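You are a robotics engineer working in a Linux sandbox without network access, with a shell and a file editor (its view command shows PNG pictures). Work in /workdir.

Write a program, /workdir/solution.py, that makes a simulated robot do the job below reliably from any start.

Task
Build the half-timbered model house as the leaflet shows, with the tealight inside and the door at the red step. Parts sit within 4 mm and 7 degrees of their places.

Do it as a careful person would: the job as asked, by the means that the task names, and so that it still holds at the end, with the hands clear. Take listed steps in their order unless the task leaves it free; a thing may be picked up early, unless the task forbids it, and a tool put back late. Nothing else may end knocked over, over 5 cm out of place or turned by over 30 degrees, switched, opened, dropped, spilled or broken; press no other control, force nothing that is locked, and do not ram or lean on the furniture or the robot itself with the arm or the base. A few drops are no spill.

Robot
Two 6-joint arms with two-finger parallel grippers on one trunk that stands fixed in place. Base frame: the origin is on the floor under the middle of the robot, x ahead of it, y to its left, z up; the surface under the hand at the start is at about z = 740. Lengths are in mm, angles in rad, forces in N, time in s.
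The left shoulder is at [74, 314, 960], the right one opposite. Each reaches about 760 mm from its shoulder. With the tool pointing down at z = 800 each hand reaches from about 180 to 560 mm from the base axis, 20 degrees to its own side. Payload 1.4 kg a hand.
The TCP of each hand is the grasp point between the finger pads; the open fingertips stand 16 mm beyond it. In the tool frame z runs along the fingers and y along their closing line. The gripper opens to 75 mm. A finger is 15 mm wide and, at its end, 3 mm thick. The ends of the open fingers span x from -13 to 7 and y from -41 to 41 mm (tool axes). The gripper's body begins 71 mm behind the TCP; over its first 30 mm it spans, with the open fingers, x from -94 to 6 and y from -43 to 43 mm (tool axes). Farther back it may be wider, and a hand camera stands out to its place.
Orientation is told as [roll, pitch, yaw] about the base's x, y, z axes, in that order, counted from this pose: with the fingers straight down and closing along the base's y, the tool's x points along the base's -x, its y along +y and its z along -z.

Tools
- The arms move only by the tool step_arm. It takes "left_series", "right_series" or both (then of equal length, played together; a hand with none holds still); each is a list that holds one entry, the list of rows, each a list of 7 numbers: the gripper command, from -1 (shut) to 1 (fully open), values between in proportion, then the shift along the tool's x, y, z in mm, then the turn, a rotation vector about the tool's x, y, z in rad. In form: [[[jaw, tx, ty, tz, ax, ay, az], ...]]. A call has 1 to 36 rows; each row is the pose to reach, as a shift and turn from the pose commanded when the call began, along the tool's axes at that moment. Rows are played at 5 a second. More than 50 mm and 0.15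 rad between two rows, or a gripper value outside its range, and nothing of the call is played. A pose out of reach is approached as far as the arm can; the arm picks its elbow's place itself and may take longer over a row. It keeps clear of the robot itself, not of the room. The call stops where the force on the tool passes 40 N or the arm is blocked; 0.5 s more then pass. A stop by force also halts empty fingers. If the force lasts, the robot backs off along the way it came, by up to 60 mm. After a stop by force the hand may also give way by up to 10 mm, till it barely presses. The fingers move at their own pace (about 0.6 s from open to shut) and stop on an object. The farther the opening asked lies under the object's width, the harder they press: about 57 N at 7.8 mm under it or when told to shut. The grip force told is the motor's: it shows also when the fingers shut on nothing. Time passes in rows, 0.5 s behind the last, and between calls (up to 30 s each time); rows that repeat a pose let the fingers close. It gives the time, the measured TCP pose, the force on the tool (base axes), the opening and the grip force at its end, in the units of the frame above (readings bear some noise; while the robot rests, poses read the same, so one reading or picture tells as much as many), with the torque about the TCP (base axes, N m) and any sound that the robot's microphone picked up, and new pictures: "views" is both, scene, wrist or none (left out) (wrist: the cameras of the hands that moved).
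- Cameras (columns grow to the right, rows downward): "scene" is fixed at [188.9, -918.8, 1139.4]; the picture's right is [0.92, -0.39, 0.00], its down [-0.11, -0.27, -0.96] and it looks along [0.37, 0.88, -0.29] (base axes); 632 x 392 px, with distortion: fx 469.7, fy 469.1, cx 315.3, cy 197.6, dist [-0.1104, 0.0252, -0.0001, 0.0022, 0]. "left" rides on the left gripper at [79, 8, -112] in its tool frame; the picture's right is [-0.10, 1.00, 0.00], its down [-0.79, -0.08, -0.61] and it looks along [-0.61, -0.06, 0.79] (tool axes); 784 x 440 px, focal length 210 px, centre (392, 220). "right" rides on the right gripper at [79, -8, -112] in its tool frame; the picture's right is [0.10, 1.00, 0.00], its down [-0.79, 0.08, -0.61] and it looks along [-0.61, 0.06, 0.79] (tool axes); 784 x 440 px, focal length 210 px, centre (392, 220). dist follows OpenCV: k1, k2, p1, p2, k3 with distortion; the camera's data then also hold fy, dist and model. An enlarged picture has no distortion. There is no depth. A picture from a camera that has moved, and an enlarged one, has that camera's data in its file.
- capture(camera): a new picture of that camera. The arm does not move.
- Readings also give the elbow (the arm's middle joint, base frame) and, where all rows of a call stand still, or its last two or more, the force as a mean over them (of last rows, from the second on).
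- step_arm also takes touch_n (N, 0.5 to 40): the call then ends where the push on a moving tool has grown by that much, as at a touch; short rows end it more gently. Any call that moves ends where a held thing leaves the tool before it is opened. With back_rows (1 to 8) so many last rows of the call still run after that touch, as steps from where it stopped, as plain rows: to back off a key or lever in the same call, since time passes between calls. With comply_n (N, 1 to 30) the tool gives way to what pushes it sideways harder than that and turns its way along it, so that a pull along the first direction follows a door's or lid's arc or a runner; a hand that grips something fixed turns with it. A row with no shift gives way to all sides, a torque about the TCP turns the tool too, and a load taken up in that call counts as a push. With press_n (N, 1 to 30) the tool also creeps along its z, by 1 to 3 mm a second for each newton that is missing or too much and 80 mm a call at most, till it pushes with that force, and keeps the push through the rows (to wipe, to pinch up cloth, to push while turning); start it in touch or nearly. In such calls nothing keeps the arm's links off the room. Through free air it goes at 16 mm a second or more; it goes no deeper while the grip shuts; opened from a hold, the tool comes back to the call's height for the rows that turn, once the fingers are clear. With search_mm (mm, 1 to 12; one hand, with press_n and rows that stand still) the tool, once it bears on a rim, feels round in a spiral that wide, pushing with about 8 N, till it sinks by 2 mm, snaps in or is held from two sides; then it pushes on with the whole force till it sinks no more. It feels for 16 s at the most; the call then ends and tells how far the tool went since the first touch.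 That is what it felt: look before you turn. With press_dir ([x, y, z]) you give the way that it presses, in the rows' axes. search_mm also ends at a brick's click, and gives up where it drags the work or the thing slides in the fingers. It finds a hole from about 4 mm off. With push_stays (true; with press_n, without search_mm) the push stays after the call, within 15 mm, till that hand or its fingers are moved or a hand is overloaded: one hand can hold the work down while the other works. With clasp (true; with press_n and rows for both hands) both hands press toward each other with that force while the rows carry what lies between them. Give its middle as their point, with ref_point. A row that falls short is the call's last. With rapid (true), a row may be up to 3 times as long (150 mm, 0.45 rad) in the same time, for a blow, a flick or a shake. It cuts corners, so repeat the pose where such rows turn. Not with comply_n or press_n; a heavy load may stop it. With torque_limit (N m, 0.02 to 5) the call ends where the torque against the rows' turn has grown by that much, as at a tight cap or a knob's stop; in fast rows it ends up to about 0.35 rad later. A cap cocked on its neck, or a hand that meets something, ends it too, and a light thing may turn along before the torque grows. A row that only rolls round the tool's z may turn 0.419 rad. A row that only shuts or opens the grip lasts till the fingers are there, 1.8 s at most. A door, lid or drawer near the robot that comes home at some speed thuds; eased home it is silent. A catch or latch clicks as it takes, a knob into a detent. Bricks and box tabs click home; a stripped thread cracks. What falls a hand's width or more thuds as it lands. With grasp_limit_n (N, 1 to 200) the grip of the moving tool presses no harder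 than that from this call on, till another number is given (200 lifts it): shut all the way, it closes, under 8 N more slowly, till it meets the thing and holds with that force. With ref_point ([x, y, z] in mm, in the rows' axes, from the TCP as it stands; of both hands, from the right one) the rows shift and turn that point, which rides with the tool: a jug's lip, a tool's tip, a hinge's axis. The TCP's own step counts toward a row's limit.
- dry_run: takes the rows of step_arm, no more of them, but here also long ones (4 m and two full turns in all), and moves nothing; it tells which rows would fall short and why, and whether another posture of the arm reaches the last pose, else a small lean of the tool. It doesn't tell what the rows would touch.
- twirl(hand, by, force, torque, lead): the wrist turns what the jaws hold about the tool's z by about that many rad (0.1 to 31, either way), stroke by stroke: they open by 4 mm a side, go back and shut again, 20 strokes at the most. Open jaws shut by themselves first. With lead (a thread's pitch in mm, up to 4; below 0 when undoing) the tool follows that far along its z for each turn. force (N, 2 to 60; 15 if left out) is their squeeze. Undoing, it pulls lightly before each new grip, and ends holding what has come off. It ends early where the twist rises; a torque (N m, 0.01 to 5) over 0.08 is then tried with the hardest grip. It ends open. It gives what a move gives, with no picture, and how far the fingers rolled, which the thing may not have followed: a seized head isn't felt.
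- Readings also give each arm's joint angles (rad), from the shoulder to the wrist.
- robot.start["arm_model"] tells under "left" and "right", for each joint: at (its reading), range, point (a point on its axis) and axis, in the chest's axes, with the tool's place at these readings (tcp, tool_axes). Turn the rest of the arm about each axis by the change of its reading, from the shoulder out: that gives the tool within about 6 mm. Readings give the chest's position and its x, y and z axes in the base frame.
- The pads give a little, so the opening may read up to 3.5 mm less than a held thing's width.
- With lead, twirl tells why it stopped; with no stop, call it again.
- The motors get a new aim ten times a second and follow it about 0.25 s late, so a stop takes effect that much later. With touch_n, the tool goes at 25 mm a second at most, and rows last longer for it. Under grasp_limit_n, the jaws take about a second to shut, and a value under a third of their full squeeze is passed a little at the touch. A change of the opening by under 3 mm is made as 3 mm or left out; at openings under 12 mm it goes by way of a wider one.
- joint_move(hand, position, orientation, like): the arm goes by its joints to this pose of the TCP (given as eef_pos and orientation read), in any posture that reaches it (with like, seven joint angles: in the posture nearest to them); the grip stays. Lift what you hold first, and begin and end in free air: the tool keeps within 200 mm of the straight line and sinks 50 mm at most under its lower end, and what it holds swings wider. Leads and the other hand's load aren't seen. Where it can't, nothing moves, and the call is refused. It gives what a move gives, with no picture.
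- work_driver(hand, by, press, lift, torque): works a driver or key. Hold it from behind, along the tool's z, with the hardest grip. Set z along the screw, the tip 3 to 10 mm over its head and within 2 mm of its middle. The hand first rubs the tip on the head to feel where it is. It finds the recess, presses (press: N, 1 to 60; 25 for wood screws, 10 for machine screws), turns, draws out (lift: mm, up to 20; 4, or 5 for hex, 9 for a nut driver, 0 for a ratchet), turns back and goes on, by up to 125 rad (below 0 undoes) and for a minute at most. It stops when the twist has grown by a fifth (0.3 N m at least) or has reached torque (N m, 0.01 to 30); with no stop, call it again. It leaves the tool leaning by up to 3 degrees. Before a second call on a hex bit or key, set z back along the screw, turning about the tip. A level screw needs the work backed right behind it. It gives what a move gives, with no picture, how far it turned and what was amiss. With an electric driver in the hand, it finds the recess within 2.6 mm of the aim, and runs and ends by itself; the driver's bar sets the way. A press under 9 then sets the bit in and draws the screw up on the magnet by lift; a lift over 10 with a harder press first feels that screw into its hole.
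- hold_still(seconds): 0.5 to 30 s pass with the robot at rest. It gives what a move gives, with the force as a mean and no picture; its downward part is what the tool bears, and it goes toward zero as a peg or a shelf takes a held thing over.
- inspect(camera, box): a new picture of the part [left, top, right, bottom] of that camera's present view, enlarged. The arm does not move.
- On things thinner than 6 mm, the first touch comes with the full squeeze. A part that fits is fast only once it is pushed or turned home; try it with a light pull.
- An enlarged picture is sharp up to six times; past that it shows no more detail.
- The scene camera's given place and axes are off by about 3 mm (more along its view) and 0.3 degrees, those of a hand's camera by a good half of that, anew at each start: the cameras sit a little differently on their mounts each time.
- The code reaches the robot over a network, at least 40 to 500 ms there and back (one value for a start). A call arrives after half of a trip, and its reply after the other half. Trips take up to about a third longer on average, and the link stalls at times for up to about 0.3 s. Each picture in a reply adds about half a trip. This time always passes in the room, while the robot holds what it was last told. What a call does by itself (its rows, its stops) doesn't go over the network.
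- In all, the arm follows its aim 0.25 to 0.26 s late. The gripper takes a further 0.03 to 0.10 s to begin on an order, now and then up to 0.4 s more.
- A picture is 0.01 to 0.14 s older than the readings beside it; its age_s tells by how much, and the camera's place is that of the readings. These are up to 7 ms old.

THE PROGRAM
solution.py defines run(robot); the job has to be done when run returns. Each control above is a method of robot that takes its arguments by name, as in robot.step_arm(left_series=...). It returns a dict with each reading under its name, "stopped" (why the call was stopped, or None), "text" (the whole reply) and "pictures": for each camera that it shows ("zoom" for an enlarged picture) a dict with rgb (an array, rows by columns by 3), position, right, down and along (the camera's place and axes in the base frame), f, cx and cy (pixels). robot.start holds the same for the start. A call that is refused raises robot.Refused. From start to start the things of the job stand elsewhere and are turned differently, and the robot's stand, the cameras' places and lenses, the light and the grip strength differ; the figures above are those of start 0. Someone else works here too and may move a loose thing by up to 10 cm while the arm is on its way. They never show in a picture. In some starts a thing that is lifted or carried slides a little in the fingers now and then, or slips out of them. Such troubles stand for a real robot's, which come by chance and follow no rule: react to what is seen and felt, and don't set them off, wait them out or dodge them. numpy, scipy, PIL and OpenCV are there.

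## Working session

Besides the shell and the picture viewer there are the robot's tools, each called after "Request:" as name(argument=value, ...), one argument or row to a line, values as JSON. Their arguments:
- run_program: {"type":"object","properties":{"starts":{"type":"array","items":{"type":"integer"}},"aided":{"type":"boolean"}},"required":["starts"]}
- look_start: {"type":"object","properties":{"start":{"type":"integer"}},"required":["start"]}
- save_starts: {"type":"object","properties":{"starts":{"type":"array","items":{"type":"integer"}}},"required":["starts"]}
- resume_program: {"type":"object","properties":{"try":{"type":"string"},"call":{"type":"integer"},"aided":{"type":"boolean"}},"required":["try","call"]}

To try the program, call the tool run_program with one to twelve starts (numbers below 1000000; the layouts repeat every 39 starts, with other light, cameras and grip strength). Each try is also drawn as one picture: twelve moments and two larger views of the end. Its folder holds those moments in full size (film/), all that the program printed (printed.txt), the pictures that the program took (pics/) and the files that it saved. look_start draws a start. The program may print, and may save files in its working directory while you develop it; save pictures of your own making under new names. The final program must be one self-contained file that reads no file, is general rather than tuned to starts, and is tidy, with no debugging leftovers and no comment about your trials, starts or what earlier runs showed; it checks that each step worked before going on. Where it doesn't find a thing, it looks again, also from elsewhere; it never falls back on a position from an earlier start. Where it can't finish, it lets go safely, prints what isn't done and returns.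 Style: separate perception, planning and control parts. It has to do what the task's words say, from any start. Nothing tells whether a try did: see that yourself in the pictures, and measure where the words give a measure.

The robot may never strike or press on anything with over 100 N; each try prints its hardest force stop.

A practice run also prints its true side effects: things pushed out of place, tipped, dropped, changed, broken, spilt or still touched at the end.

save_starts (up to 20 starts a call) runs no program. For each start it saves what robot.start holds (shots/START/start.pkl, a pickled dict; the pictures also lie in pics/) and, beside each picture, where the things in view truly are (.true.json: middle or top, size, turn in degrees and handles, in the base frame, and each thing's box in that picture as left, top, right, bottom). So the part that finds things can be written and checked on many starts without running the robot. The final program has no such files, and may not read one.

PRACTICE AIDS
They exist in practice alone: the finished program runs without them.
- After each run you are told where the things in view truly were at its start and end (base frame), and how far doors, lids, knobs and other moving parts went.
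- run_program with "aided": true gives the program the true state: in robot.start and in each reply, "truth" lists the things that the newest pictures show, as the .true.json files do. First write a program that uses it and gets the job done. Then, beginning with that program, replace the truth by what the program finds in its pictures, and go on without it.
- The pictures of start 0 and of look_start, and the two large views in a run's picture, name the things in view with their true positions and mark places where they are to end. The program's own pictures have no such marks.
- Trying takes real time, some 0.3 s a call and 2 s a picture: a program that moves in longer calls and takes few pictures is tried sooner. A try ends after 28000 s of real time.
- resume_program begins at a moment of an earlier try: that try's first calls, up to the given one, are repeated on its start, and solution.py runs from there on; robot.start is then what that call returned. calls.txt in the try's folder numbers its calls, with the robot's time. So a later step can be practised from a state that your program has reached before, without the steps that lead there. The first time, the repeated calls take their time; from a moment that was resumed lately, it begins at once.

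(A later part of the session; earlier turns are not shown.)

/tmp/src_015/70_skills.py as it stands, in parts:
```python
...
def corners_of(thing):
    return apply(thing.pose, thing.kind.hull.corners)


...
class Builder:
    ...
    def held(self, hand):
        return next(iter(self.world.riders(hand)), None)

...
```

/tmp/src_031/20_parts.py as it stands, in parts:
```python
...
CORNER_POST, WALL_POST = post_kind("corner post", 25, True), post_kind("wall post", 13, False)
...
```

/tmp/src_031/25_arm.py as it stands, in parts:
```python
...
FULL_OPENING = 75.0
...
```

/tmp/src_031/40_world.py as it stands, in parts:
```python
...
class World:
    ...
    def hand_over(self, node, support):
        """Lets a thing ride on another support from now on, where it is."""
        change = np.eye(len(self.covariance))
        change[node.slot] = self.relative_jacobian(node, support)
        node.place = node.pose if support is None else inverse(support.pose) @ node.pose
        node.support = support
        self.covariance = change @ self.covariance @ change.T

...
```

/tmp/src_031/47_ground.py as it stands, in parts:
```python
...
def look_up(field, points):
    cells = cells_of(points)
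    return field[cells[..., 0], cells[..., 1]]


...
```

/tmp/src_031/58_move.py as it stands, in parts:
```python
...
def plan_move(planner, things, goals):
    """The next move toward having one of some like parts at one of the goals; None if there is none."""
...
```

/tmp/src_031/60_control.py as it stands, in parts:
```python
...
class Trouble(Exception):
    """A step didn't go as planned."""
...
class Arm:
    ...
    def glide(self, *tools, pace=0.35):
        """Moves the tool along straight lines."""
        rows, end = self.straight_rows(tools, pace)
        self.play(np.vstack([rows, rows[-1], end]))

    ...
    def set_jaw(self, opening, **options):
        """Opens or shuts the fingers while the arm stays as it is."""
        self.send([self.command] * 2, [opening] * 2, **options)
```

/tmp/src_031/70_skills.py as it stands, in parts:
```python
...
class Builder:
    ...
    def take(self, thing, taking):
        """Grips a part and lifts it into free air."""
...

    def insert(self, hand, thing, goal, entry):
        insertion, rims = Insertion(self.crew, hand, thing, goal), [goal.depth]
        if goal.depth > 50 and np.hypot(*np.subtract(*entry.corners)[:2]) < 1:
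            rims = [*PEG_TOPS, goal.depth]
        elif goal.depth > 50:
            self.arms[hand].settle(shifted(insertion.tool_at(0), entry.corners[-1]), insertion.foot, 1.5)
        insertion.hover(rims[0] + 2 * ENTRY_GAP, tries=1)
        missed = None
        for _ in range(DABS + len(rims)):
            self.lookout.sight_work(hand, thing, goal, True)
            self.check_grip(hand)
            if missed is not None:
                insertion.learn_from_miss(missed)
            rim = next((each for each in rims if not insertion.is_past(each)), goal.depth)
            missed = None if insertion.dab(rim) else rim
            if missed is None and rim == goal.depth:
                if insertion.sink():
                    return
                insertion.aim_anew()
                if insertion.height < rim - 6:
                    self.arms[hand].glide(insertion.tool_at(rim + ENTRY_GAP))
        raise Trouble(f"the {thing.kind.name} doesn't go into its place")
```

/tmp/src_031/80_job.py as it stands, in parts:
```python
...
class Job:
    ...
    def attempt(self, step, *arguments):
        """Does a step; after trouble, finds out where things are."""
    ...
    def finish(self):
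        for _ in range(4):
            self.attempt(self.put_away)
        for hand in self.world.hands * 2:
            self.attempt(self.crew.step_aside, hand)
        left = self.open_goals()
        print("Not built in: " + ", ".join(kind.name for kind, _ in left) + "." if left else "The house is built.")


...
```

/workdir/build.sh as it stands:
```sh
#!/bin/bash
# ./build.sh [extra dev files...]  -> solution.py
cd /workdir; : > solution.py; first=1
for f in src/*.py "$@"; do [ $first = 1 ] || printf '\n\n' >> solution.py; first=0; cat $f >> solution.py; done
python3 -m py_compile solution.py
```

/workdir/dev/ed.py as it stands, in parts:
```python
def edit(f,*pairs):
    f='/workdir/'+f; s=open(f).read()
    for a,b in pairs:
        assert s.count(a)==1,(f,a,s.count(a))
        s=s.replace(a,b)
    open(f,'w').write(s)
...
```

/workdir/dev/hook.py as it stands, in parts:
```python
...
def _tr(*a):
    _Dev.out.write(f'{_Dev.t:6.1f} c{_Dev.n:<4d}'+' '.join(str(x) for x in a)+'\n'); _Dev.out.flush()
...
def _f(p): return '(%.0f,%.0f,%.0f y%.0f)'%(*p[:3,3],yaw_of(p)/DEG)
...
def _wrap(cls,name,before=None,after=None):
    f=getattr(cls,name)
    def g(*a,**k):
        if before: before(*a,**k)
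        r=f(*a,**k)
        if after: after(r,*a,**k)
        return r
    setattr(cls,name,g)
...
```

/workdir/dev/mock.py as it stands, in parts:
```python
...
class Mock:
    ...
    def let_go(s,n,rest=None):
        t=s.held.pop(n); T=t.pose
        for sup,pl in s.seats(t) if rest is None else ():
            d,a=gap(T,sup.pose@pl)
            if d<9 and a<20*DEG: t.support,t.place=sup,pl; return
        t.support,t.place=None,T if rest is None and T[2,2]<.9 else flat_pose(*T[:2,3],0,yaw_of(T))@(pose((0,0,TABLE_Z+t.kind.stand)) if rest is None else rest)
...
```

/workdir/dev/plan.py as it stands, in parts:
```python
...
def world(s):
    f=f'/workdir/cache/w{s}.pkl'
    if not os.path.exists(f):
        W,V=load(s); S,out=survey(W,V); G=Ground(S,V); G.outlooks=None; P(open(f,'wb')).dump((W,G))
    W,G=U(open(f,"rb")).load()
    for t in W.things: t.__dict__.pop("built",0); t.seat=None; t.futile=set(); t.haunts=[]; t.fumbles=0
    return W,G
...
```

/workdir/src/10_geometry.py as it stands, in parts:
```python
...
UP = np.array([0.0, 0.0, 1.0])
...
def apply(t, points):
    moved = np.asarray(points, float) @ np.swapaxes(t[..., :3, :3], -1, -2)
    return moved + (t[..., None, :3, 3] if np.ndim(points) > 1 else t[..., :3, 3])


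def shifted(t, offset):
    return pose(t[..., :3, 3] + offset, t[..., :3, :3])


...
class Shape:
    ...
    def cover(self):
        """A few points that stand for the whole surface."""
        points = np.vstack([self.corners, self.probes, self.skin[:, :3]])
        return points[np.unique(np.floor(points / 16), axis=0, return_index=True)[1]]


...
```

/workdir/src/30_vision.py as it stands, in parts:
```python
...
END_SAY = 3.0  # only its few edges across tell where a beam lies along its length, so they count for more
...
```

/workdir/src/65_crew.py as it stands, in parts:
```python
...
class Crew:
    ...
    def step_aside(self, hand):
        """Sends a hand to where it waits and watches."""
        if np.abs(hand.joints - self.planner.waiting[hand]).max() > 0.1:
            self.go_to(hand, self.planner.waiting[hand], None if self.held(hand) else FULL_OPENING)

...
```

View /workdir/v/m.png

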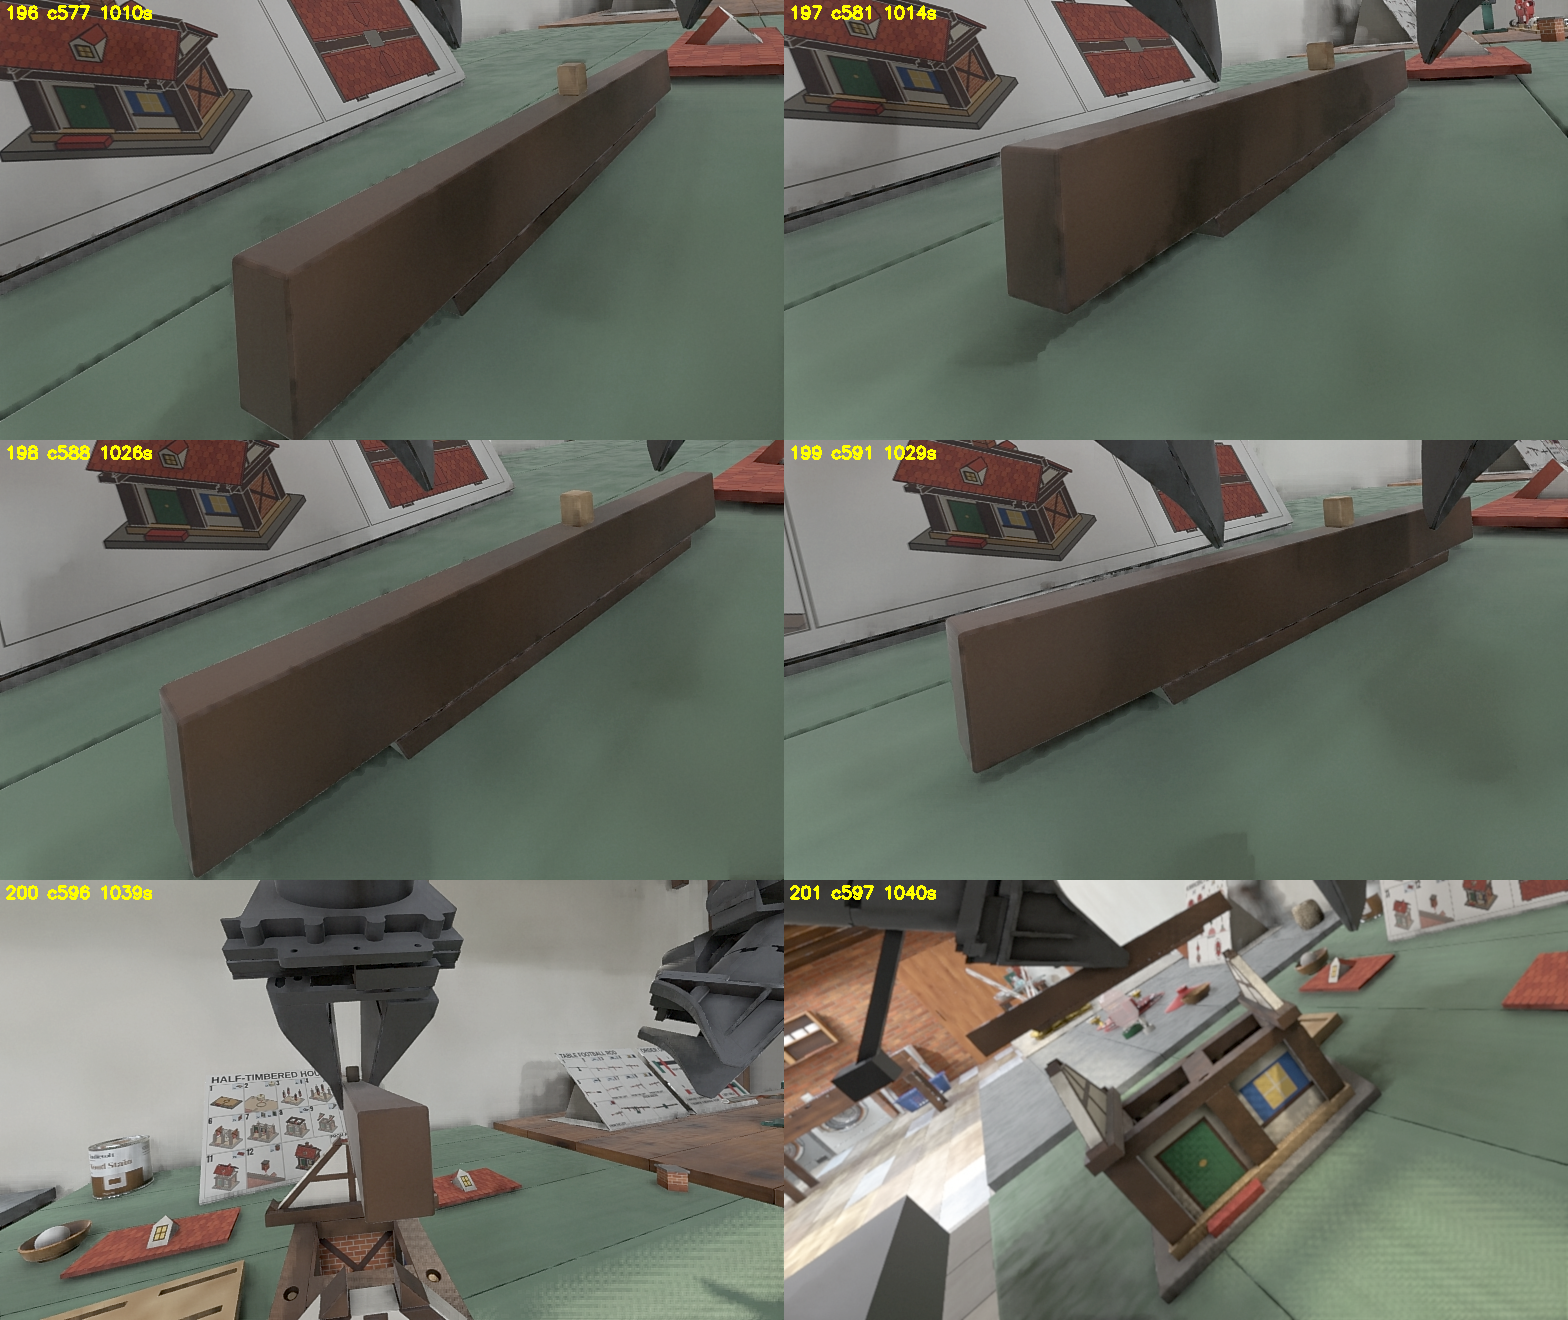

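```bash
cd /workdir; cat /tmp/mock5.txt; grep "AGAIN\|PRINT\|SEARCH\|FOUND" mock/5/trace.txt | cut -c1-110; sed -n 1,124p src/50_room.py
```

```text
built 20 t 1369 pics 251 cpu 280 1369s The house is built.
truly on plinth: 20
 252.8 c148 AGAIN tealight True
 291.2 c171 AGAIN corner post True
 337.6 c196 AGAIN corner post True
 379.8 c221 AGAIN corner post True
 427.2 c249 AGAIN corner post True
 471.8 c275 AGAIN wall post True
 513.8 c299 AGAIN wall post True
 572.4 c333 AGAIN plaster panel True
 626.2 c366 AGAIN plaster panel True
 873.8 c495 AGAIN brick panel True
 930.6 c531 AGAIN brick panel True
 984.8 c564 AGAIN window panel True
1039.4 c597 AGAIN door panel True
1091.6 c625 AGAIN timber frame True
1141.8 c651 AGAIN gable True
1189.8 c679 AGAIN gable True
1234.0 c706 AGAIN ridge beam True
1285.0 c738 AGAIN roof half True
1328.2 c765 AGAIN roof half True
1366.0 c789 AGAIN chimney True
1368.8 c790 PRINT The house is built.
# ======================================================================
# Planning: keeping clear of things
# ======================================================================

TRAVEL_GAP = 15.0
SPARE_GAP = 22.0  # on top of that, where it costs no long detour
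LINK_GAP = 55.0
NEAR = 10.0  # clearances beyond this are all as good
PILLAR = Shape([prism(circle(65, sides=8), -110, 130, HAND)])
STAND_BERTH = Shape([block(*np.c_[STAND.low - 18, STAND.high + 18].ravel(), HAND)])
HAND_BERTH = Shape([block(-135, 140, -85, 85, -180, 55, HAND)])  # what each arm leaves to the other
FINGER_BERTHS = {sign: finger_shape(sign, 20.0) for sign in (-1, 1)}
LINK_BERTH = Shape([prism(circle(88, sides=8), -88, 88, HAND)])
JOINT_WEIGHTS = np.array([450.0, 450.0, 350.0, 250.0, 200.0, 150.0])  # mm of travel for one rad


def raise_to_top(heights, shape, place):
    """Raises a height map to the top of a shape."""
    for solid in shape.solids:
        corners = apply(place, solid.corners)
        (i0, j0), (i1, j1) = cells_of(corners.min(0) - CELL), cells_of(corners.max(0) + CELL) + 1
        normals = solid.planes[:, :3] @ place[:3, :3].T
        offsets = solid.planes[:, 3] + normals @ place[:3, 3] + 0.55 * CELL * np.hypot(*normals[:, :2].T)
        rise = np.where(np.abs(normals[:, 2]) < 1e-6, 1e-6, normals[:, 2])
        levels = (offsets - MAP_POINTS[i0:i1, j0:j1] @ normals[:, :2].T) / rise
        top = levels[..., rise > 0].min(-1, initial=corners[:, 2].max())
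        bottom = levels[..., rise < 0].max(-1, initial=corners[:, 2].min())
        heights[i0:i1, j0:j1] = np.maximum(heights[i0:i1, j0:j1], np.where(top >= bottom, top, 0))


def probe_depth(probing, probed, places):
    """How near the edges of one shape, at these poses in another's frame, come to that other."""
    points = apply(places, probing.probes).reshape(-1, 3)
    points = points[((points > probed.low - NEAR) & (points < probed.high + NEAR)).all(1)]
    return probed.depths(points).min() if len(points) else NEAR


def clearance(movers, tools, bodies, enough=0.0):
    """How near shapes that ride on the tool come to the bodies, over these poses of the tool; exact down to enough."""
    least = NEAR
    for shape, inner in movers:
        places = tools @ inner
        corners = apply(places, shape.corners)
        low, high = corners.min((0, 1)) - NEAR, corners.max((0, 1)) + NEAR
        for body in bodies:
            if (body.low < high).all() and (body.high > low).all():
                within = body.back @ places
                least = min(least, probe_depth(shape, body.shape, within), probe_depth(body.shape, shape, inverse(within)))
                if least < enough:
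                    return least
    return least


def cover_of(movers):
    return np.vstack([apply(inner, shape.cover) for shape, inner in movers])


class Body:
    """A shape that stands still."""

    def __init__(self, shape, place):
        self.shape, self.place, self.back = shape, place, inverse(place)
        corners = apply(place, shape.corners)
        self.low, self.high = corners.min(0), corners.max(0)


class Room:
    """What one arm has to keep clear of: exactly near things, and by height maps on the way.

    In a tight spot, the usual clearances near things are cut by an allowance.
    """

    def __init__(self, hand, floor, bodies, heights=None, allowance=0.0):
        self.hand, self.floor, self.bodies, self.allowance = hand, floor, bodies, allowance
        self.heights = floor.copy() if heights is None else heights
        for body in bodies if heights is None else ():
            raise_to_top(self.heights, body.shape, body.place)

    def including(self, body):
        heights = self.heights.copy()
        raise_to_top(heights, body.shape, body.place)
        return Room(self.hand, self.floor, self.bodies + [body], heights, self.allowance)

    def tightness(self, distance, least):
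        return np.inf if distance < least - self.allowance else 1.5 * max(0.0, 1 - distance / NEAR) ** 2

    def hand_ceiling(self):
        heights = self.heights.copy()
        raise_to_top(heights, PILLAR, pose(arm_base(self.hand.side)))
        return cv2.dilate(heights, disc(TRAVEL_GAP)) + TRAVEL_GAP

    def link_ceiling(self):
        return cv2.dilate(self.heights, disc(LINK_GAP)) + LINK_GAP

    def link_headroom(self, points):
        balls = link_balls(points)
        return (balls[..., 2] - look_up(self.link_ceiling, balls)).min(-1)

    def headroom(self, q, cover):
        """How far the arm, and these points on its tool, stay from what travel has to clear."""
        points, _, tools = chain(q, self.hand.side)
        moved = apply(tools, cover)
        return np.min([(moved[..., 2] - look_up(self.hand_ceiling, moved)).min(-1), self.link_headroom(points), wrist_room(q)], 0)

    def floor_clearance(self, movers, tools):
        moved = apply(tools, cover_of(movers))
        corners = apply(tools, np.vstack([apply(inner, shape.corners) for shape, inner in movers]))
        return min((moved[..., 2] - look_up(self.floor, moved)).min(), corners[..., 2].min() - TABLE_Z)

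    def way_to_free_air(self, tool, guided, direction, cover, least):
        """Offsets that lead the tool by a guided shift, and then along a direction, into free air."""
        first = np.linspace(0, 1, 2 + int(np.linalg.norm(guided) / 15))[:, None] * guided
        offsets = np.vstack([first, guided + np.arange(6, 220, 6)[:, None] * direction])
        q = joints_for(shifted(tool, offsets), self.hand.side)
        within = np.cumprod(joint_room(self.hand.reading_for(q)) > 0).sum()
        earliest = len(first) - 1 + int(np.ceil(least / 6))
        if within <= earliest:
            return None
        free = np.flatnonzero(self.headroom(q[earliest:within], cover) >= 0)
        if not len(free) or self.link_headroom(chain(q[0], self.hand.side)[0]) < -8:
            return None
        return offsets[:earliest + free[0] + 1], len(first) - 1
```

```bash
cd /workdir && cat > /tmp/e.py <<'E'
exec(open('/workdir/dev/ed.py').read())
edit('src/70_skills.py',('''    def insert(self, hand, thing, goal, entry):
''','''    def let_go(self, hand, thing):
        """Lowers a held part straight down as far as there is room, and leaves it there."""
        arm, start, opening = self.arms[hand], hand.pose, min(hand.opening + 12, FULL_OPENING)
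        points = apply(start, self.crew.cover(hand, opening))
        room = (points[:, 2] - look_up(self.crew.planner.room(hand).heights, points)).min()
        with contextlib.suppress(Trouble):
            arm.glide(shifted(start, -max(room - 2, 0) * UP))
        arm.set_jaw(opening)
        self.world.hand_over(thing, None)
        arm.glide(start)

    def insert(self, hand, thing, goal, entry):
'''))
edit('src/80_job.py',('''            self.attempt(self.put_away)
        for hand in self.world.hands * 2:
''','''            self.attempt(self.put_away)
        for hand in filter(self.crew.held, self.world.hands):
            self.attempt(self.builder.let_go, hand, self.crew.held(hand))
        for hand in self.world.hands * 2:
'''))
E
python3 /tmp/e.py; cat > dev/stuck.py <<'E'
def _no(*a): raise Trouble('no way (test)')
def _b(j):
    t=[t for t in j.world.things if t.kind is CORNER_POST]; g=[g for k,g in j.goals if k is CORNER_POST]
    m=plan_move(j.planner,t,g); j.take(m.thing,m.taking); j.crew.step_aside(m.taking.hand); j.put_away=_no
Job.build=_b
_wrap(Builder,'let_go',after=lambda r,b,h,t:_tr('LET GO',_f(t.pose),'lowest',corners_of(t)[:,2].min()))
E
timeout 250 python3 dev/mock.py 3 stuck.py; tail -16 mock/3/trace.txt | cut -c1-140
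```

```text
built 0 t 36 pics 6 cpu 10 o way (test). | 27s Setback: no way (test). | 27s Setback: no way (test). | 36s Not built in: tealight, corner post, corner post, corner post, corner post, wall post, wall post, plaster panel, plaster panel, brick panel, brick panel, window panel, door panel, timber frame, gable, gable, ridge beam, roof half, roof half, chimney.
truly on plinth: 0
  17.8 c14      fit corner post q0.96 n276 [0.0 0.1 -0.2][-0.0 -0.0 -0.1]  
  17.8 c14      fit corner post q0.96 n276 [0.0 0.1 -0.2][-0.0 -0.0 -0.1] wide 
  20.8 c15    settle miss [0.1 0.1 -0.0] [0.0 -0.0 0.0] sag [-0.0 -0.0 0.4]
  22.0 c16    jaw 0 -> 18.5 grip None
  23.8 c17    glide miss [0.1 0.1 0.2] w 18.5
  26.8 c18    travel left 3 [431 300 1105] w 18.5
  26.8 c18  PRINT Setback: no way (test).
  26.8 c18  PRINT Setback: no way (test).
  26.8 c18  PRINT Setback: no way (test).
  26.8 c18  PRINT Setback: no way (test).
  30.8 c19    glide miss [0.4 -0.3 0.6] w 18.5
  32.0 c20    jaw 30 -> 30.5 grip None
  36.0 c21    glide miss [0.2 0.1 0.6] w 30.5
  36.0 c21  LET GO (459,300,836 y-90) lowest 823.3850590391638
  36.0 c21  PRINT Not built in: tealight, corner post, corner post, corner post, corner post, wall post, wall post, plaster panel, plaster p
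  36.0 c21  END
```

```bash
cd /workdir && ./build.sh && cp solution.py /tmp/solution_032.py && rm -rf /tmp/src_032 && cp -r src /tmp/src_032 && wc -l solution.py && awk 'length>150' solution.py | wc -l && grep -n -i "open(\|truth\|debug\|trial\|pickle" solution.py | head; python3 -m pyflakes solution.py 2>&1 | head -5
```

```text
3600 solution.py
0
1103:    """An arm's readings, and its offsets, flex and play, which lead from them to the truth."""
python3.13: No module named pyflakes
```

Request:
run_program(
  starts=[246,247,248,249,250,251,252,253,254,255,256,257],
)

```text
start 246: the program ran to its end; ended at 1541 s after 722 calls; force stops 0; side effects: none; picture: runs/032_start246/film.png
truly, at the start (base frame, mm): house plinth middle [345.0, 2.0, 754.0], turned -108.0 degrees; electric tealight middle [554.0, 79.0, 756.0], turned 176.0 degrees; corner post middle [337.0, 472.0, 803.0], turned -2.0 degrees; corner post middle [389.0, 470.0, 803.0], turned -92.0 degrees; corner post middle [441.0, 467.0, 803.0], turned -2.0 degrees; corner post middle [335.0, 420.0, 803.0], turned -92.0 degrees; wall post middle [387.0, 418.0, 797.0], turned -2.0 degrees; wall post middle [438.0, 415.0, 797.0], turned -92.0 degrees; door panel middle [406.0, 311.0, 783.0], turned -93.0 degrees; window panel middle [400.0, 203.0, 783.0], turned -93.0 degrees; plaster panel middle [452.0, 308.0, 783.0], turned -93.0 degrees; plaster panel middle [446.0, 201.0, 783.0], turned -93.0 degrees; brick panel middle [498.0, 306.0, 783.0], turned -93.0 degrees; brick panel middle [492.0, 198.0, 783.0], turned -93.0 degrees; timber frame middle [443.0, -264.0, 747.0], turned -1.0 degrees; house gable middle [359.0, -422.0, 777.0], turned 97.0 degrees
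truly, at the end (base frame, mm): house plinth middle [332.0, 38.0, 754.0], turned -179.0 degrees; electric tealight middle [332.0, 39.0, 780.0], turned 137.0 degrees; corner post middle [256.0, 82.0, 810.0], turned -89.0 degrees; corner post middle [407.0, -5.0, 810.0], turned 91.0 degrees; corner post middle [257.0, -8.0, 810.0], turned 2.0 degrees; corner post middle [406.0, 85.0, 810.0], turned -179.0 degrees; wall post middle [331.0, 83.0, 804.0], turned -179.0 degrees; wall post middle [332.0, -7.0, 804.0], turned -180.0 degrees; door panel middle [368.0, 83.0, 803.0], turned -179.0 degrees; window panel middle [293.0, 83.0, 803.0], turned 1.0 degrees; plaster panel middle [295.0, -7.0, 803.0], turned -178.0 degrees; plaster panel middle [369.0, -6.0, 803.0], turned 1.0 degrees; brick panel middle [256.0, 38.0, 803.0], turned 91.0 degrees; brick panel middle [406.0, 40.0, 803.0], turned -89.0 degrees; timber frame middle [331.0, 38.0, 849.0], turned 1.0 degrees; house gable middle [257.0, 37.0, 894.0], turned -179.0 degrees
Setback: the tealight isn't where it was.
Setback: the gable has shifted in the fingers.
The house is built.

start 247: the program ran to its end; ended at 1173 s after 643 calls; force stops 0; side effects: none; picture: runs/032_start247/film.png
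truly, at the start (base frame, mm): house plinth middle [353.0, 4.0, 754.0], turned -161.0 degrees; electric tealight middle [590.0, 133.0, 756.0], turned -118.0 degrees; corner post middle [371.0, 490.0, 803.0], turned 14.0 degrees; corner post middle [422.0, 503.0, 803.0], turned -76.0 degrees; corner post middle [472.0, 516.0, 803.0], turned 14.0 degrees; corner post middle [384.0, 440.0, 803.0], turned -76.0 degrees; wall post middle [434.0, 452.0, 797.0], turned 14.0 degrees; wall post middle [485.0, 465.0, 797.0], turned -76.0 degrees; door panel middle [427.0, 306.0, 783.0], turned -93.0 degrees; window panel middle [421.0, 198.0, 783.0], turned -93.0 degrees; plaster panel middle [473.0, 304.0, 783.0], turned -93.0 degrees; plaster panel middle [467.0, 196.0, 783.0], turned -93.0 degrees; brick panel middle [518.0, 302.0, 783.0], turned -93.0 degrees; brick panel middle [513.0, 194.0, 783.0], turned -93.0 degrees; timber frame middle [407.0, -226.0, 747.0], turned 168.0 degrees; house gable middle [664.0, -317.0, 777.0], turned -165.0 degrees
truly, at the end (base frame, mm): house plinth middle [358.0, -7.0, 754.0], turned -165.0 degrees; electric tealight middle [357.0, -8.0, 780.0], turned -176.0 degrees; corner post middle [297.0, -70.0, 810.0], turned 15.0 degrees; corner post middle [442.0, -32.0, 810.0], turned 105.0 degrees; corner post middle [274.0, 17.0, 810.0], turned -75.0 degrees; corner post middle [419.0, 55.0, 810.0], turned -165.0 degrees; wall post middle [346.0, 36.0, 804.0], turned -165.0 degrees; wall post middle [369.0, -51.0, 804.0], turned -165.0 degrees; door panel middle [382.0, 45.0, 803.0], turned -165.0 degrees; window panel middle [309.0, 26.0, 803.0], turned 14.0 degrees; plaster panel middle [406.0, -42.0, 803.0], turned -166.0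 degrees; plaster panel middle [333.0, -61.0, 803.0], turned 15.0 degrees; brick panel middle [286.0, -27.0, 803.0], turned 105.0 degrees; brick panel middle [430.0, 11.0, 803.0], turned -75.0 degrees; timber frame middle [357.0, -8.0, 849.0], turned -165.0 degrees; house gable middle [431.0, 11.0, 894.0], turned 15.0 degrees
The house is built.

start 248: the program ran to its end; ended at 1454 s after 768 calls; force stops 0; side effects: none; picture: runs/032_start248/film.png
truly, at the start (base frame, mm): house plinth middle [478.0, -26.0, 754.0], turned -94.0 degrees; electric tealight middle [618.0, 56.0, 756.0], turned -164.0 degrees; corner post middle [316.0, 426.0, 803.0], turned 18.0 degrees; corner post middle [365.0, 442.0, 803.0], turned -72.0 degrees; corner post middle [415.0, 459.0, 803.0], turned 18.0 degrees; corner post middle [332.0, 377.0, 803.0], turned -72.0 degrees; wall post middle [382.0, 393.0, 797.0], turned 18.0 degrees; wall post middle [431.0, 410.0, 797.0], turned -72.0 degrees; door panel middle [457.0, 265.0, 783.0], turned -91.0 degrees; window panel middle [455.0, 157.0, 783.0], turned -91.0 degrees; plaster panel middle [503.0, 264.0, 783.0], turned -91.0 degrees; plaster panel middle [501.0, 156.0, 783.0], turned -91.0 degrees; brick panel middle [549.0, 263.0, 783.0], turned -91.0 degrees; brick panel middle [547.0, 155.0, 783.0], turned -91.0 degrees; timber frame middle [289.0, -180.0, 747.0], turned -89.0 degrees; house gable middle [396.0, -410.0, 777.0], turned 121.0 degrees
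truly, at the end (base frame, mm): house plinth middle [368.0, -36.0, 754.0], turned 2.0 degrees; electric tealight middle [368.0, -36.0, 780.0], turned 154.0 degrees; corner post middle [292.0, 7.0, 810.0], turned -88.0 degrees; corner post middle [445.0, -79.0, 810.0], turned 92.0 degrees; corner post middle [294.0, -83.0, 810.0], turned 1.0 degrees; corner post middle [442.0, 11.0, 810.0], turned -178.0 degrees; wall post middle [366.0, 9.0, 804.0], turned 2.0 degrees; wall post middle [369.0, -81.0, 804.0], turned -179.0 degrees; door panel middle [332.0, -83.0, 803.0], turned 2.0 degrees; window panel middle [408.0, -81.0, 803.0], turned 2.0 degrees; plaster panel middle [329.0, 7.0, 803.0], turned 1.0 degrees; plaster panel middle [404.0, 9.0, 803.0], turned 2.0 degrees; brick panel middle [294.0, -38.0, 803.0], turned -89.0 degrees; brick panel middle [443.0, -34.0, 803.0], turned -88.0 degrees; timber frame middle [368.0, -37.0, 849.0], turned 2.0 degrees; house gable middle [444.0, -34.0, 894.0], turned -178.0 degrees
Setback: the right arm stopped: stopped in row 16 (right hand): the arm was blocked; the commanded pose is now the measured one.
The house is built.

start 249: the program ran to its end; ended at 1423 s after 668 calls; force stops 0; side effects: none; picture: runs/032_start249/film.png
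truly, at the start (base frame, mm): house plinth middle [467.0, 19.0, 754.0], turned -91.0 degrees; electric tealight middle [608.0, 61.0, 756.0], turned 80.0 degrees; corner post middle [363.0, 478.0, 803.0], turned 7.0 degrees; corner post middle [415.0, 484.0, 803.0], turned -83.0 degrees; corner post middle [466.0, 490.0, 803.0], turned 7.0 degrees; corner post middle [369.0, 426.0, 803.0], turned -83.0 degrees; wall post middle [421.0, 432.0, 797.0], turned 7.0 degrees; wall post middle [472.0, 439.0, 797.0], turned -83.0 degrees; door panel middle [453.0, 302.0, 783.0], turned -88.0 degrees; window panel middle [456.0, 194.0, 783.0], turned -88.0 degrees; plaster panel middle [499.0, 303.0, 783.0], turned -88.0 degrees; plaster panel middle [502.0, 195.0, 783.0], turned -88.0 degrees; brick panel middle [545.0, 304.0, 783.0], turned -88.0 degrees; brick panel middle [548.0, 196.0, 783.0], turned -88.0 degrees; timber frame middle [412.0, -228.0, 747.0], turned 150.0 degrees; house gable middle [483.0, -388.0, 777.0], turned -104.0 degrees
truly, at the end (base frame, mm): house plinth middle [342.0, 92.0, 754.0], turned -62.0 degrees; corner post middle [338.0, 5.0, 810.0], turned 28.0 degrees; corner post middle [417.0, 47.0, 810.0], turned 118.0 degrees; corner post middle [347.0, 180.0, 810.0], turned -152.0 degrees; corner post middle [267.0, 138.0, 810.0], turned -62.0 degrees; wall post middle [382.0, 113.0, 804.0], turned -62.0 degrees; wall post middle [303.0, 71.0, 804.0], turned 118.0 degrees; door panel middle [285.0, 104.0, 803.0], turned -62.0 degrees; window panel middle [320.0, 38.0, 803.0], turned -62.0 degrees; brick panel middle [307.0, 158.0, 803.0], turned 27.0 degrees; brick panel middle [378.0, 26.0, 803.0], turned 28.0 degrees; timber frame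 middle [342.0, 92.0, 849.0], turned 118.0 degrees; house gable middle [306.0, 159.0, 894.0], turned -62.0 degrees; house gable middle [378.0, 26.0, 894.0], turned -62.0 degrees; ridge beam middle [342.0, 92.0, 936.0], turned 118.0 degrees; roof half middle [297.0, 71.0, 910.0], turned -62.0 degrees
The house is built.

start 250: the program ran to its end; ended at 1567 s after 700 calls; force stops 0; side effects: none; picture: runs/032_start250/film.png
truly, at the start (base frame, mm): house plinth middle [379.0, -117.0, 754.0], turned -164.0 degrees; electric tealight middle [590.0, -27.0, 756.0], turned 16.0 degrees; corner post middle [315.0, 381.0, 803.0], turned -4.0 degrees; corner post middle [367.0, 377.0, 803.0], turned -94.0 degrees; corner post middle [419.0, 373.0, 803.0], turned -4.0 degrees; corner post middle [311.0, 329.0, 803.0], turned -94.0 degrees; wall post middle [363.0, 325.0, 797.0], turned -4.0 degrees; wall post middle [415.0, 321.0, 797.0], turned -94.0 degrees; door panel middle [445.0, 195.0, 783.0], turned -91.0 degrees; window panel middle [443.0, 87.0, 783.0], turned -91.0 degrees; plaster panel middle [491.0, 194.0, 783.0], turned -91.0 degrees; plaster panel middle [489.0, 86.0, 783.0], turned -91.0 degrees; brick panel middle [537.0, 194.0, 783.0], turned -91.0 degrees; brick panel middle [535.0, 86.0, 783.0], turned -91.0 degrees; timber frame middle [311.0, -338.0, 747.0], turned 15.0 degrees; house gable middle [358.0, -457.0, 777.0], turned -87.0 degrees
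truly, at the end (base frame, mm): house plinth middle [362.0, -65.0, 754.0], turned 175.0 degrees; corner post middle [291.0, -14.0, 810.0], turned -95.0 degrees; corner post middle [433.0, -116.0, 810.0], turned 85.0 degrees; corner post middle [284.0, -104.0, 810.0], turned -5.0 degrees; corner post middle [441.0, -26.0, 810.0], turned 176.0 degrees; wall post middle [365.0, -20.0, 804.0], turned -5.0 degrees; wall post middle [358.0, -110.0, 804.0], turned 175.0 degrees; door panel middle [403.0, -24.0, 803.0], turned -5.0 degrees; window panel middle [328.0, -17.0, 803.0], turned -5.0 degrees; plaster panel middle [321.0, -107.0, 803.0], turned -4.0 degrees; plaster panel middle [395.0, -112.0, 803.0], turned -5.0 degrees; brick panel middle [287.0, -60.0, 803.0], turned -95.0 degrees; brick panel middle [436.0, -71.0, 803.0], turned -95.0 degrees; timber frame middle [362.0, -66.0, 849.0], turned 175.0 degrees; house gable middle [287.0, -60.0, 894.0], turned -4.0 degrees; house gable middle [437.0, -72.0, 894.0], turned -5.0 degrees
Setback: the right arm stopped: stopped in row 5 (right hand): the held thing left the tool; the commanded pose is now the measured one.
Setback: the right arm can't reach that far.
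Setback: the ridge beam isn't where it was.
The house is built.

start 251: the program ran to its end; ended at 1357 s after 746 calls; force stops 0; side effects: none; picture: runs/032_start251/film.png
truly, at the start (base frame, mm): house plinth middle [423.0, -5.0, 754.0], turned 99.0 degrees; electric tealight middle [618.0, 141.0, 756.0], turned -159.0 degrees; corner post middle [309.0, 435.0, 803.0], turned 36.0 degrees; corner post middle [351.0, 465.0, 803.0], turned -54.0 degrees; corner post middle [394.0, 495.0, 803.0], turned 36.0 degrees; corner post middle [339.0, 393.0, 803.0], turned -54.0 degrees; wall post middle [381.0, 423.0, 797.0], turned 36.0 degrees; wall post middle [424.0, 453.0, 797.0], turned -54.0 degrees; door panel middle [423.0, 296.0, 783.0], turned -90.0 degrees; window panel middle [422.0, 188.0, 783.0], turned -90.0 degrees; plaster panel middle [469.0, 296.0, 783.0], turned -90.0 degrees; plaster panel middle [468.0, 188.0, 783.0], turned -90.0 degrees; brick panel middle [515.0, 295.0, 783.0], turned -90.0 degrees; brick panel middle [514.0, 187.0, 783.0], turned -90.0 degrees; timber frame middle [372.0, -288.0, 747.0], turned 32.0 degrees; house gable middle [595.0, -403.0, 777.0], turned -65.0 degrees
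truly, at the end (base frame, mm): house plinth middle [371.0, 13.0, 754.0], turned 166.0 degrees; corner post middle [433.0, -49.0, 810.0], turned 75.0 degrees; corner post middle [455.0, 39.0, 810.0], turned 166.0 degrees; corner post middle [287.0, -13.0, 810.0], turned -14.0 degrees; corner post middle [309.0, 75.0, 810.0], turned -104.0 degrees; wall post middle [360.0, -31.0, 804.0], turned -15.0 degrees; wall post middle [381.0, 57.0, 804.0], turned 166.0 degrees; door panel middle [418.0, 47.0, 803.0], turned -14.0 degrees; window panel middle [345.0, 66.0, 803.0], turned -14.0 degrees; plaster panel middle [324.0, -22.0, 803.0], turned -14.0 degrees; plaster panel middle [397.0, -40.0, 803.0], turned -13.0 degrees; brick panel middle [298.0, 31.0, 803.0], turned -104.0 degrees; timber frame middle [371.0, 12.0, 849.0], turned 166.0 degrees; house gable middle [298.0, 30.0, 894.0], turned -13.0 degrees; house gable middle [445.0, -4.0, 894.0], turned 167.0 degrees; ridge beam middle [372.0, 12.0, 936.0], turned 167.0 degrees
Setback: the tealight isn't where it was.
Setback: the gable has shifted in the fingers.
Setback: the roof half isn't where it was.
The house is built.

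start 252: the program ran to its end; ended at 1412 s after 700 calls; force stops 0; side effects: none; picture: runs/032_start252/film.png
truly, at the start (base frame, mm): house plinth middle [470.0, 110.0, 754.0], turned -90.0 degrees; electric tealight middle [605.0, 379.0, 756.0], turned -160.0 degrees; corner post middle [333.0, 560.0, 803.0], turned 8.0 degrees; corner post middle [384.0, 567.0, 803.0], turned -82.0 degrees; corner post middle [436.0, 574.0, 803.0], turned 8.0 degrees; corner post middle [340.0, 508.0, 803.0], turned -82.0 degrees; wall post middle [391.0, 515.0, 797.0], turned 8.0 degrees; wall post middle [443.0, 522.0, 797.0], turned -82.0 degrees; door panel middle [428.0, 407.0, 783.0], turned -84.0 degrees; window panel middle [441.0, 299.0, 783.0], turned -84.0 degrees; plaster panel middle [474.0, 412.0, 783.0], turned -84.0 degrees; plaster panel middle [486.0, 304.0, 783.0], turned -84.0 degrees; brick panel middle [520.0, 417.0, 783.0], turned -84.0 degrees; brick panel middle [532.0, 309.0, 783.0], turned -84.0 degrees; timber frame middle [318.0, -203.0, 747.0], turned 174.0 degrees; house gable middle [494.0, -371.0, 777.0], turned 120.0 degrees
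truly, at the end (base frame, mm): house plinth middle [394.0, 102.0, 754.0], turned -61.0 degrees; electric tealight middle [395.0, 102.0, 780.0], turned -173.0 degrees; corner post middle [391.0, 15.0, 810.0], turned 29.0 degrees; corner post middle [470.0, 58.0, 810.0], turned 118.0 degrees; corner post middle [319.0, 147.0, 810.0], turned -61.0 degrees; corner post middle [398.0, 190.0, 810.0], turned -149.0 degrees; wall post middle [434.0, 124.0, 804.0], turned -61.0 degrees; wall post middle [355.0, 81.0, 804.0], turned 119.0 degrees; door panel middle [337.0, 114.0, 803.0], turned 118.0 degrees; window panel middle [374.0, 48.0, 803.0], turned -61.0 degrees; plaster panel middle [453.0, 91.0, 803.0], turned 118.0 degrees; plaster panel middle [417.0, 156.0, 803.0], turned -62.0 degrees; brick panel middle [359.0, 168.0, 803.0], turned -152.0 degrees; brick panel middle [431.0, 37.0, 803.0], turned 29.0 degrees; timber frame middle [394.0, 102.0, 849.0], turned 119.0 degrees; house gable middle [431.0, 38.0, 894.0], turned 119.0 degrees
The house is built.

start 253: the program ran to its end; ended at 1356 s after 738 calls; force stops 0; side effects: none; picture: runs/032_start253/film.png
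truly, at the start (base frame, mm): house plinth middle [314.0, -34.0, 754.0], turned 19.0 degrees; electric tealight middle [644.0, 47.0, 756.0], turned -7.0 degrees; corner post middle [406.0, 391.0, 803.0], turned 1.0 degrees; corner post middle [458.0, 392.0, 803.0], turned -89.0 degrees; corner post middle [510.0, 393.0, 803.0], turned 1.0 degrees; corner post middle [407.0, 339.0, 803.0], turned -89.0 degrees; wall post middle [459.0, 340.0, 797.0], turned 1.0 degrees; wall post middle [511.0, 341.0, 797.0], turned -89.0 degrees; door panel middle [401.0, 241.0, 783.0], turned -84.0 degrees; window panel middle [413.0, 134.0, 783.0], turned -84.0 degrees; plaster panel middle [446.0, 246.0, 783.0], turned -84.0 degrees; plaster panel middle [458.0, 139.0, 783.0], turned -84.0 degrees; brick panel middle [492.0, 251.0, 783.0], turned -84.0 degrees; brick panel middle [504.0, 144.0, 783.0], turned -84.0 degrees; timber frame middle [434.0, -282.0, 747.0], turned -106.0 degrees; house gable middle [429.0, -429.0, 777.0], turned -80.0 degrees
truly, at the end (base frame, mm): house plinth middle [320.0, -42.0, 754.0], turned 14.0 degrees; corner post middle [381.0, 20.0, 810.0], turned -166.0 degrees; corner post middle [404.0, -67.0, 810.0], turned 103.0 degrees; corner post middle [236.0, -17.0, 810.0], turned -75.0 degrees; corner post middle [258.0, -105.0, 810.0], turned 13.0 degrees; wall post middle [309.0, 1.0, 804.0], turned -166.0 degrees; wall post middle [331.0, -86.0, 804.0], turned -167.0 degrees; door panel middle [295.0, -96.0, 803.0], turned 14.0 degrees; window panel middle [368.0, -77.0, 803.0], turned 15.0 degrees; plaster panel middle [273.0, -8.0, 803.0], turned 14.0 degrees; plaster panel middle [345.0, 10.0, 803.0], turned 15.0 degrees; brick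 panel middle [248.0, -61.0, 803.0], turned -76.0 degrees; brick panel middle [393.0, -24.0, 803.0], turned -76.0 degrees; timber frame middle [320.0, -42.0, 849.0], turned 15.0 degrees; house gable middle [248.0, -61.0, 894.0], turned 14.0 degrees; house gable middle [393.0, -24.0, 894.0], turned -166.0 degrees
Setback: the plinth isn't where it was.
Setback: the plinth isn't where it was.
Setback: the plinth isn't where it was.
Setback: the plinth isn't where it was.
Setback: the plinth isn't where it was.
Setback: the plinth isn't where it was.
Setback: the plinth isn't where it was.
Setback: the plinth isn't where it was.
Setback: the plinth isn't where it was.
Setback: the plinth isn't where it was.
Setback: the plinth isn't where it was.
Setback: the plinth isn't where it was.
Setback: the plinth isn't where it was.
Setback: the plinth isn't where it was.
Setback: the plinth isn't where it was.
The house is built.

start 254: the program ran to its end; ended at 2004 s after 995 calls; force stops 0; side effects: none; picture: runs/032_start254/film.png
truly, at the start (base frame, mm): house plinth middle [501.0, -80.0, 754.0], turned -92.0 degrees; electric tealight middle [643.0, -66.0, 756.0], turned 4.0 degrees; corner post middle [401.0, 366.0, 803.0], turned 20.0 degrees; corner post middle [450.0, 384.0, 803.0], turned -70.0 degrees; corner post middle [499.0, 402.0, 803.0], turned 20.0 degrees; corner post middle [419.0, 317.0, 803.0], turned -70.0 degrees; wall post middle [468.0, 335.0, 797.0], turned 20.0 degrees; wall post middle [517.0, 353.0, 797.0], turned -70.0 degrees; door panel middle [496.0, 199.0, 783.0], turned -82.0 degrees; window panel middle [511.0, 92.0, 783.0], turned -82.0 degrees; plaster panel middle [541.0, 206.0, 783.0], turned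 -82.0 degrees; plaster panel middle [556.0, 99.0, 783.0], turned -82.0 degrees; brick panel middle [587.0, 212.0, 783.0], turned -82.0 degrees; brick panel middle [602.0, 105.0, 783.0], turned -82.0 degrees; timber frame middle [360.0, -278.0, 747.0], turned -167.0 degrees; house gable middle [487.0, -429.0, 777.0], turned -100.0 degrees
truly, at the end (base frame, mm): house plinth middle [362.0, 58.0, 754.0], turned -72.0 degrees; electric tealight middle [362.0, 59.0, 780.0], turned -2.0 degrees; corner post middle [381.0, 143.0, 810.0], turned -161.0 degrees; corner post middle [295.0, 115.0, 810.0], turned -71.0 degrees; corner post middle [428.0, 1.0, 810.0], turned 108.0 degrees; corner post middle [343.0, -28.0, 810.0], turned 18.0 degrees; wall post middle [319.0, 43.0, 804.0], turned 108.0 degrees; wall post middle [405.0, 72.0, 804.0], turned -72.0 degrees; door panel middle [307.0, 79.0, 803.0], turned -72.0 degrees; window panel middle [331.0, 8.0, 803.0], turned -71.0 degrees; plaster panel middle [393.0, 107.0, 803.0], turned -72.0 degrees; plaster panel middle [417.0, 36.0, 803.0], turned -72.0 degrees; brick panel middle [338.0, 129.0, 803.0], turned 18.0 degrees; brick panel middle [386.0, -14.0, 803.0], turned 19.0 degrees; timber frame middle [361.0, 58.0, 849.0], turned -72.0 degrees; house gable middle [385.0, -13.0, 894.0], turned -71.0 degrees
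Setback: the corner post isn't where it was.
Setback: the left arm stopped: stopped in row 6 (left hand): the held thing left the tool; the commanded pose is now the measured one.
Setback: the left arm stopped: stopped in row 4 (left hand): the held thing left the tool; the commanded pose is now the measured one.
The house is built.

start 255: the program ran to its end; ended at 1159 s after 619 calls; force stops 0; side effects: none; picture: runs/032_start255/film.png
truly, at the start (base frame, mm): house plinth middle [260.0, 88.0, 754.0], turned -99.0 degrees; electric tealight middle [661.0, 159.0, 756.0], turned -66.0 degrees; corner post middle [322.0, 521.0, 803.0], turned -24.0 degrees; corner post middle [370.0, 500.0, 803.0], turned -114.0 degrees; corner post middle [418.0, 479.0, 803.0], turned -24.0 degrees; corner post middle [301.0, 473.0, 803.0], turned -114.0 degrees; wall post middle [349.0, 452.0, 797.0], turned -24.0 degrees; wall post middle [397.0, 431.0, 797.0], turned -114.0 degrees; door panel middle [402.0, 313.0, 783.0], turned -89.0 degrees; window panel middle [404.0, 205.0, 783.0], turned -89.0 degrees; plaster panel middle [448.0, 314.0, 783.0], turned -89.0 degrees; plaster panel middle [450.0, 206.0, 783.0], turned -89.0 degrees; brick panel middle [494.0, 315.0, 783.0], turned -89.0 degrees; brick panel middle [496.0, 207.0, 783.0], turned -89.0 degrees; timber frame middle [343.0, -152.0, 747.0], turned -113.0 degrees; house gable middle [379.0, -324.0, 777.0], turned -116.0 degrees
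truly, at the end (base frame, mm): house plinth middle [260.0, 88.0, 754.0], turned -99.0 degrees; corner post middle [227.0, 169.0, 810.0], turned -98.0 degrees; corner post middle [316.0, 155.0, 810.0], turned 171.0 degrees; corner post middle [204.0, 20.0, 810.0], turned -9.0 degrees; corner post middle [293.0, 7.0, 810.0], turned 81.0 degrees; wall post middle [305.0, 81.0, 804.0], turned -99.0 degrees; wall post middle [215.0, 94.0, 804.0], turned -99.0 degrees; window panel middle [210.0, 57.0, 803.0], turned -99.0 degrees; plaster panel middle [299.0, 45.0, 803.0], turned -98.0 degrees; brick panel middle [271.0, 162.0, 803.0], turned -8.0 degrees; brick panel middle [249.0, 14.0, 803.0], turned -8.0 degrees; timber frame middle [260.0, 87.0, 849.0], turned 82.0 degrees; house gable middle [271.0, 162.0, 894.0], turned -99.0 degrees; house gable middle [249.0, 14.0, 894.0], turned 82.0 degrees; ridge beam middle [261.0, 88.0, 936.0], turned 82.0 degrees; roof half middle [210.0, 95.0, 910.0], turned -98.0 degrees
Setback: the corner post isn't where it was.
The house is built.

start 256: the program ran to its end; ended at 330 s after 175 calls; force stops 0; side effects: none; picture: runs/032_start256/film.png
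truly, at the start (base frame, mm): house plinth middle [369.0, -99.0, 754.0], turned -35.0 degrees; electric tealight middle [703.0, 69.0, 756.0], turned -132.0 degrees; corner post middle [319.0, 389.0, 803.0], turned -21.0 degrees; corner post middle [367.0, 370.0, 803.0], turned -111.0 degrees; corner post middle [416.0, 351.0, 803.0], turned -21.0 degrees; corner post middle [300.0, 340.0, 803.0], turned -111.0 degrees; wall post middle [349.0, 322.0, 797.0], turned -21.0 degrees; wall post middle [397.0, 303.0, 797.0], turned -111.0 degrees; door panel middle [388.0, 194.0, 783.0], turned -80.0 degrees; window panel middle [408.0, 88.0, 783.0], turned -80.0 degrees; plaster panel middle [434.0, 202.0, 783.0], turned -80.0 degrees; plaster panel middle [453.0, 96.0, 783.0], turned -80.0 degrees; brick panel middle [479.0, 211.0, 783.0], turned -80.0 degrees; brick panel middle [498.0, 104.0, 783.0], turned -80.0 degrees; timber frame middle [331.0, -378.0, 747.0], turned -68.0 degrees; house gable middle [606.0, -446.0, 777.0], turned 164.0 degrees
truly, at the end (base frame, mm): house plinth middle [374.0, -131.0, 754.0], turned -28.0 degrees; electric tealight middle [374.0, -132.0, 780.0], turned -154.0 degrees; corner post middle [329.0, -56.0, 810.0], turned -118.0 degrees; corner post middle [461.0, -126.0, 810.0], turned 152.0 degrees; corner post middle [287.0, -136.0, 810.0], turned -29.0 degrees; corner post middle [300.0, 340.0, 803.0], turned -111.0 degrees; wall post middle [349.0, 322.0, 797.0], turned -21.0 degrees; wall post middle [397.0, 303.0, 797.0], turned -111.0 degrees; door panel middle [388.0, 194.0, 783.0], turned -80.0 degrees; window panel middle [408.0, 88.0, 783.0], turned -80.0 degrees; plaster panel middle [434.0, 202.0, 783.0],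 turned -80.0 degrees; plaster panel middle [453.0, 96.0, 783.0], turned -80.0 degrees; brick panel middle [479.0, 211.0, 783.0], turned -80.0 degrees; brick panel middle [498.0, 104.0, 783.0], turned -80.0 degrees; timber frame middle [331.0, -378.0, 747.0], turned -68.0 degrees; house gable middle [606.0, -446.0, 777.0], turned 164.0 degrees
Setback: there is no way to build the corner post in.
Setback: there is no way to build the corner post in.
Setback: there is no way to build the corner post in.
Setback: there is no way to build the corner post in.
Setback: there is no way to build the corner post in.
Setback: there is no way to build the corner post in.
Setback: there is no way to build the corner post in.
Setback: there is no way to build the corner post in.
Setback: there is no way to build the corner post in.
Setback: there is no way to build the corner post in.
Not built in: corner post, wall post, wall post, plaster panel, plaster panel, brick panel, brick panel, window panel, door panel, timber frame, gable, gable, ridge beam, roof half, roof half, chimney.

start 257: the program ran to its end; ended at 1289 s after 710 calls; force stops 0; side effects: none; picture: runs/032_start257/film.png
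truly, at the start (base frame, mm): house plinth middle [462.0, 6.0, 754.0], turned -93.0 degrees; electric tealight middle [647.0, 64.0, 756.0], turned -61.0 degrees; corner post middle [356.0, 453.0, 803.0], turned 14.0 degrees; corner post middle [406.0, 466.0, 803.0], turned -76.0 degrees; corner post middle [457.0, 479.0, 803.0], turned 14.0 degrees; corner post middle [369.0, 403.0, 803.0], turned -76.0 degrees; wall post middle [419.0, 416.0, 797.0], turned 14.0 degrees; wall post middle [470.0, 429.0, 797.0], turned -76.0 degrees; door panel middle [442.0, 307.0, 783.0], turned -98.0 degrees; window panel middle [427.0, 200.0, 783.0], turned -98.0 degrees; plaster panel middle [487.0, 301.0, 783.0], turned -98.0 degrees; plaster panel middle [473.0, 194.0, 783.0], turned -98.0 degrees; brick panel middle [533.0, 295.0, 783.0], turned -98.0 degrees; brick panel middle [518.0, 188.0, 783.0], turned -98.0 degrees; timber frame middle [413.0, -254.0, 747.0], turned -77.0 degrees; house gable middle [627.0, -420.0, 777.0], turned 62.0 degrees
truly, at the end (base frame, mm): house plinth middle [364.0, 46.0, 754.0], turned -10.0 degrees; corner post middle [282.0, 15.0, 810.0], turned -9.0 degrees; corner post middle [430.0, -11.0, 810.0], turned 80.0 degrees; corner post middle [298.0, 104.0, 810.0], turned -100.0 degrees; corner post middle [446.0, 77.0, 810.0], turned 170.0 degrees; wall post middle [356.0, 2.0, 804.0], turned 170.0 degrees; wall post middle [372.0, 90.0, 804.0], turned 170.0 degrees; door panel middle [320.0, 9.0, 803.0], turned 170.0 degrees; window panel middle [393.0, -5.0, 803.0], turned -10.0 degrees; plaster panel middle [335.0, 97.0, 803.0], turned 169.0 degrees; plaster panel middle [409.0, 84.0, 803.0], turned -10.0 degrees; brick panel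 middle [438.0, 33.0, 803.0], turned 80.0 degrees; brick panel middle [290.0, 60.0, 803.0], turned -100.0 degrees; timber frame middle [364.0, 46.0, 849.0], turned -10.0 degrees; house gable middle [439.0, 32.0, 894.0], turned 170.0 degrees; house gable middle [291.0, 59.0, 894.0], turned 169.0 degrees
Setback: the tealight isn't where it was.
The house is built.
```

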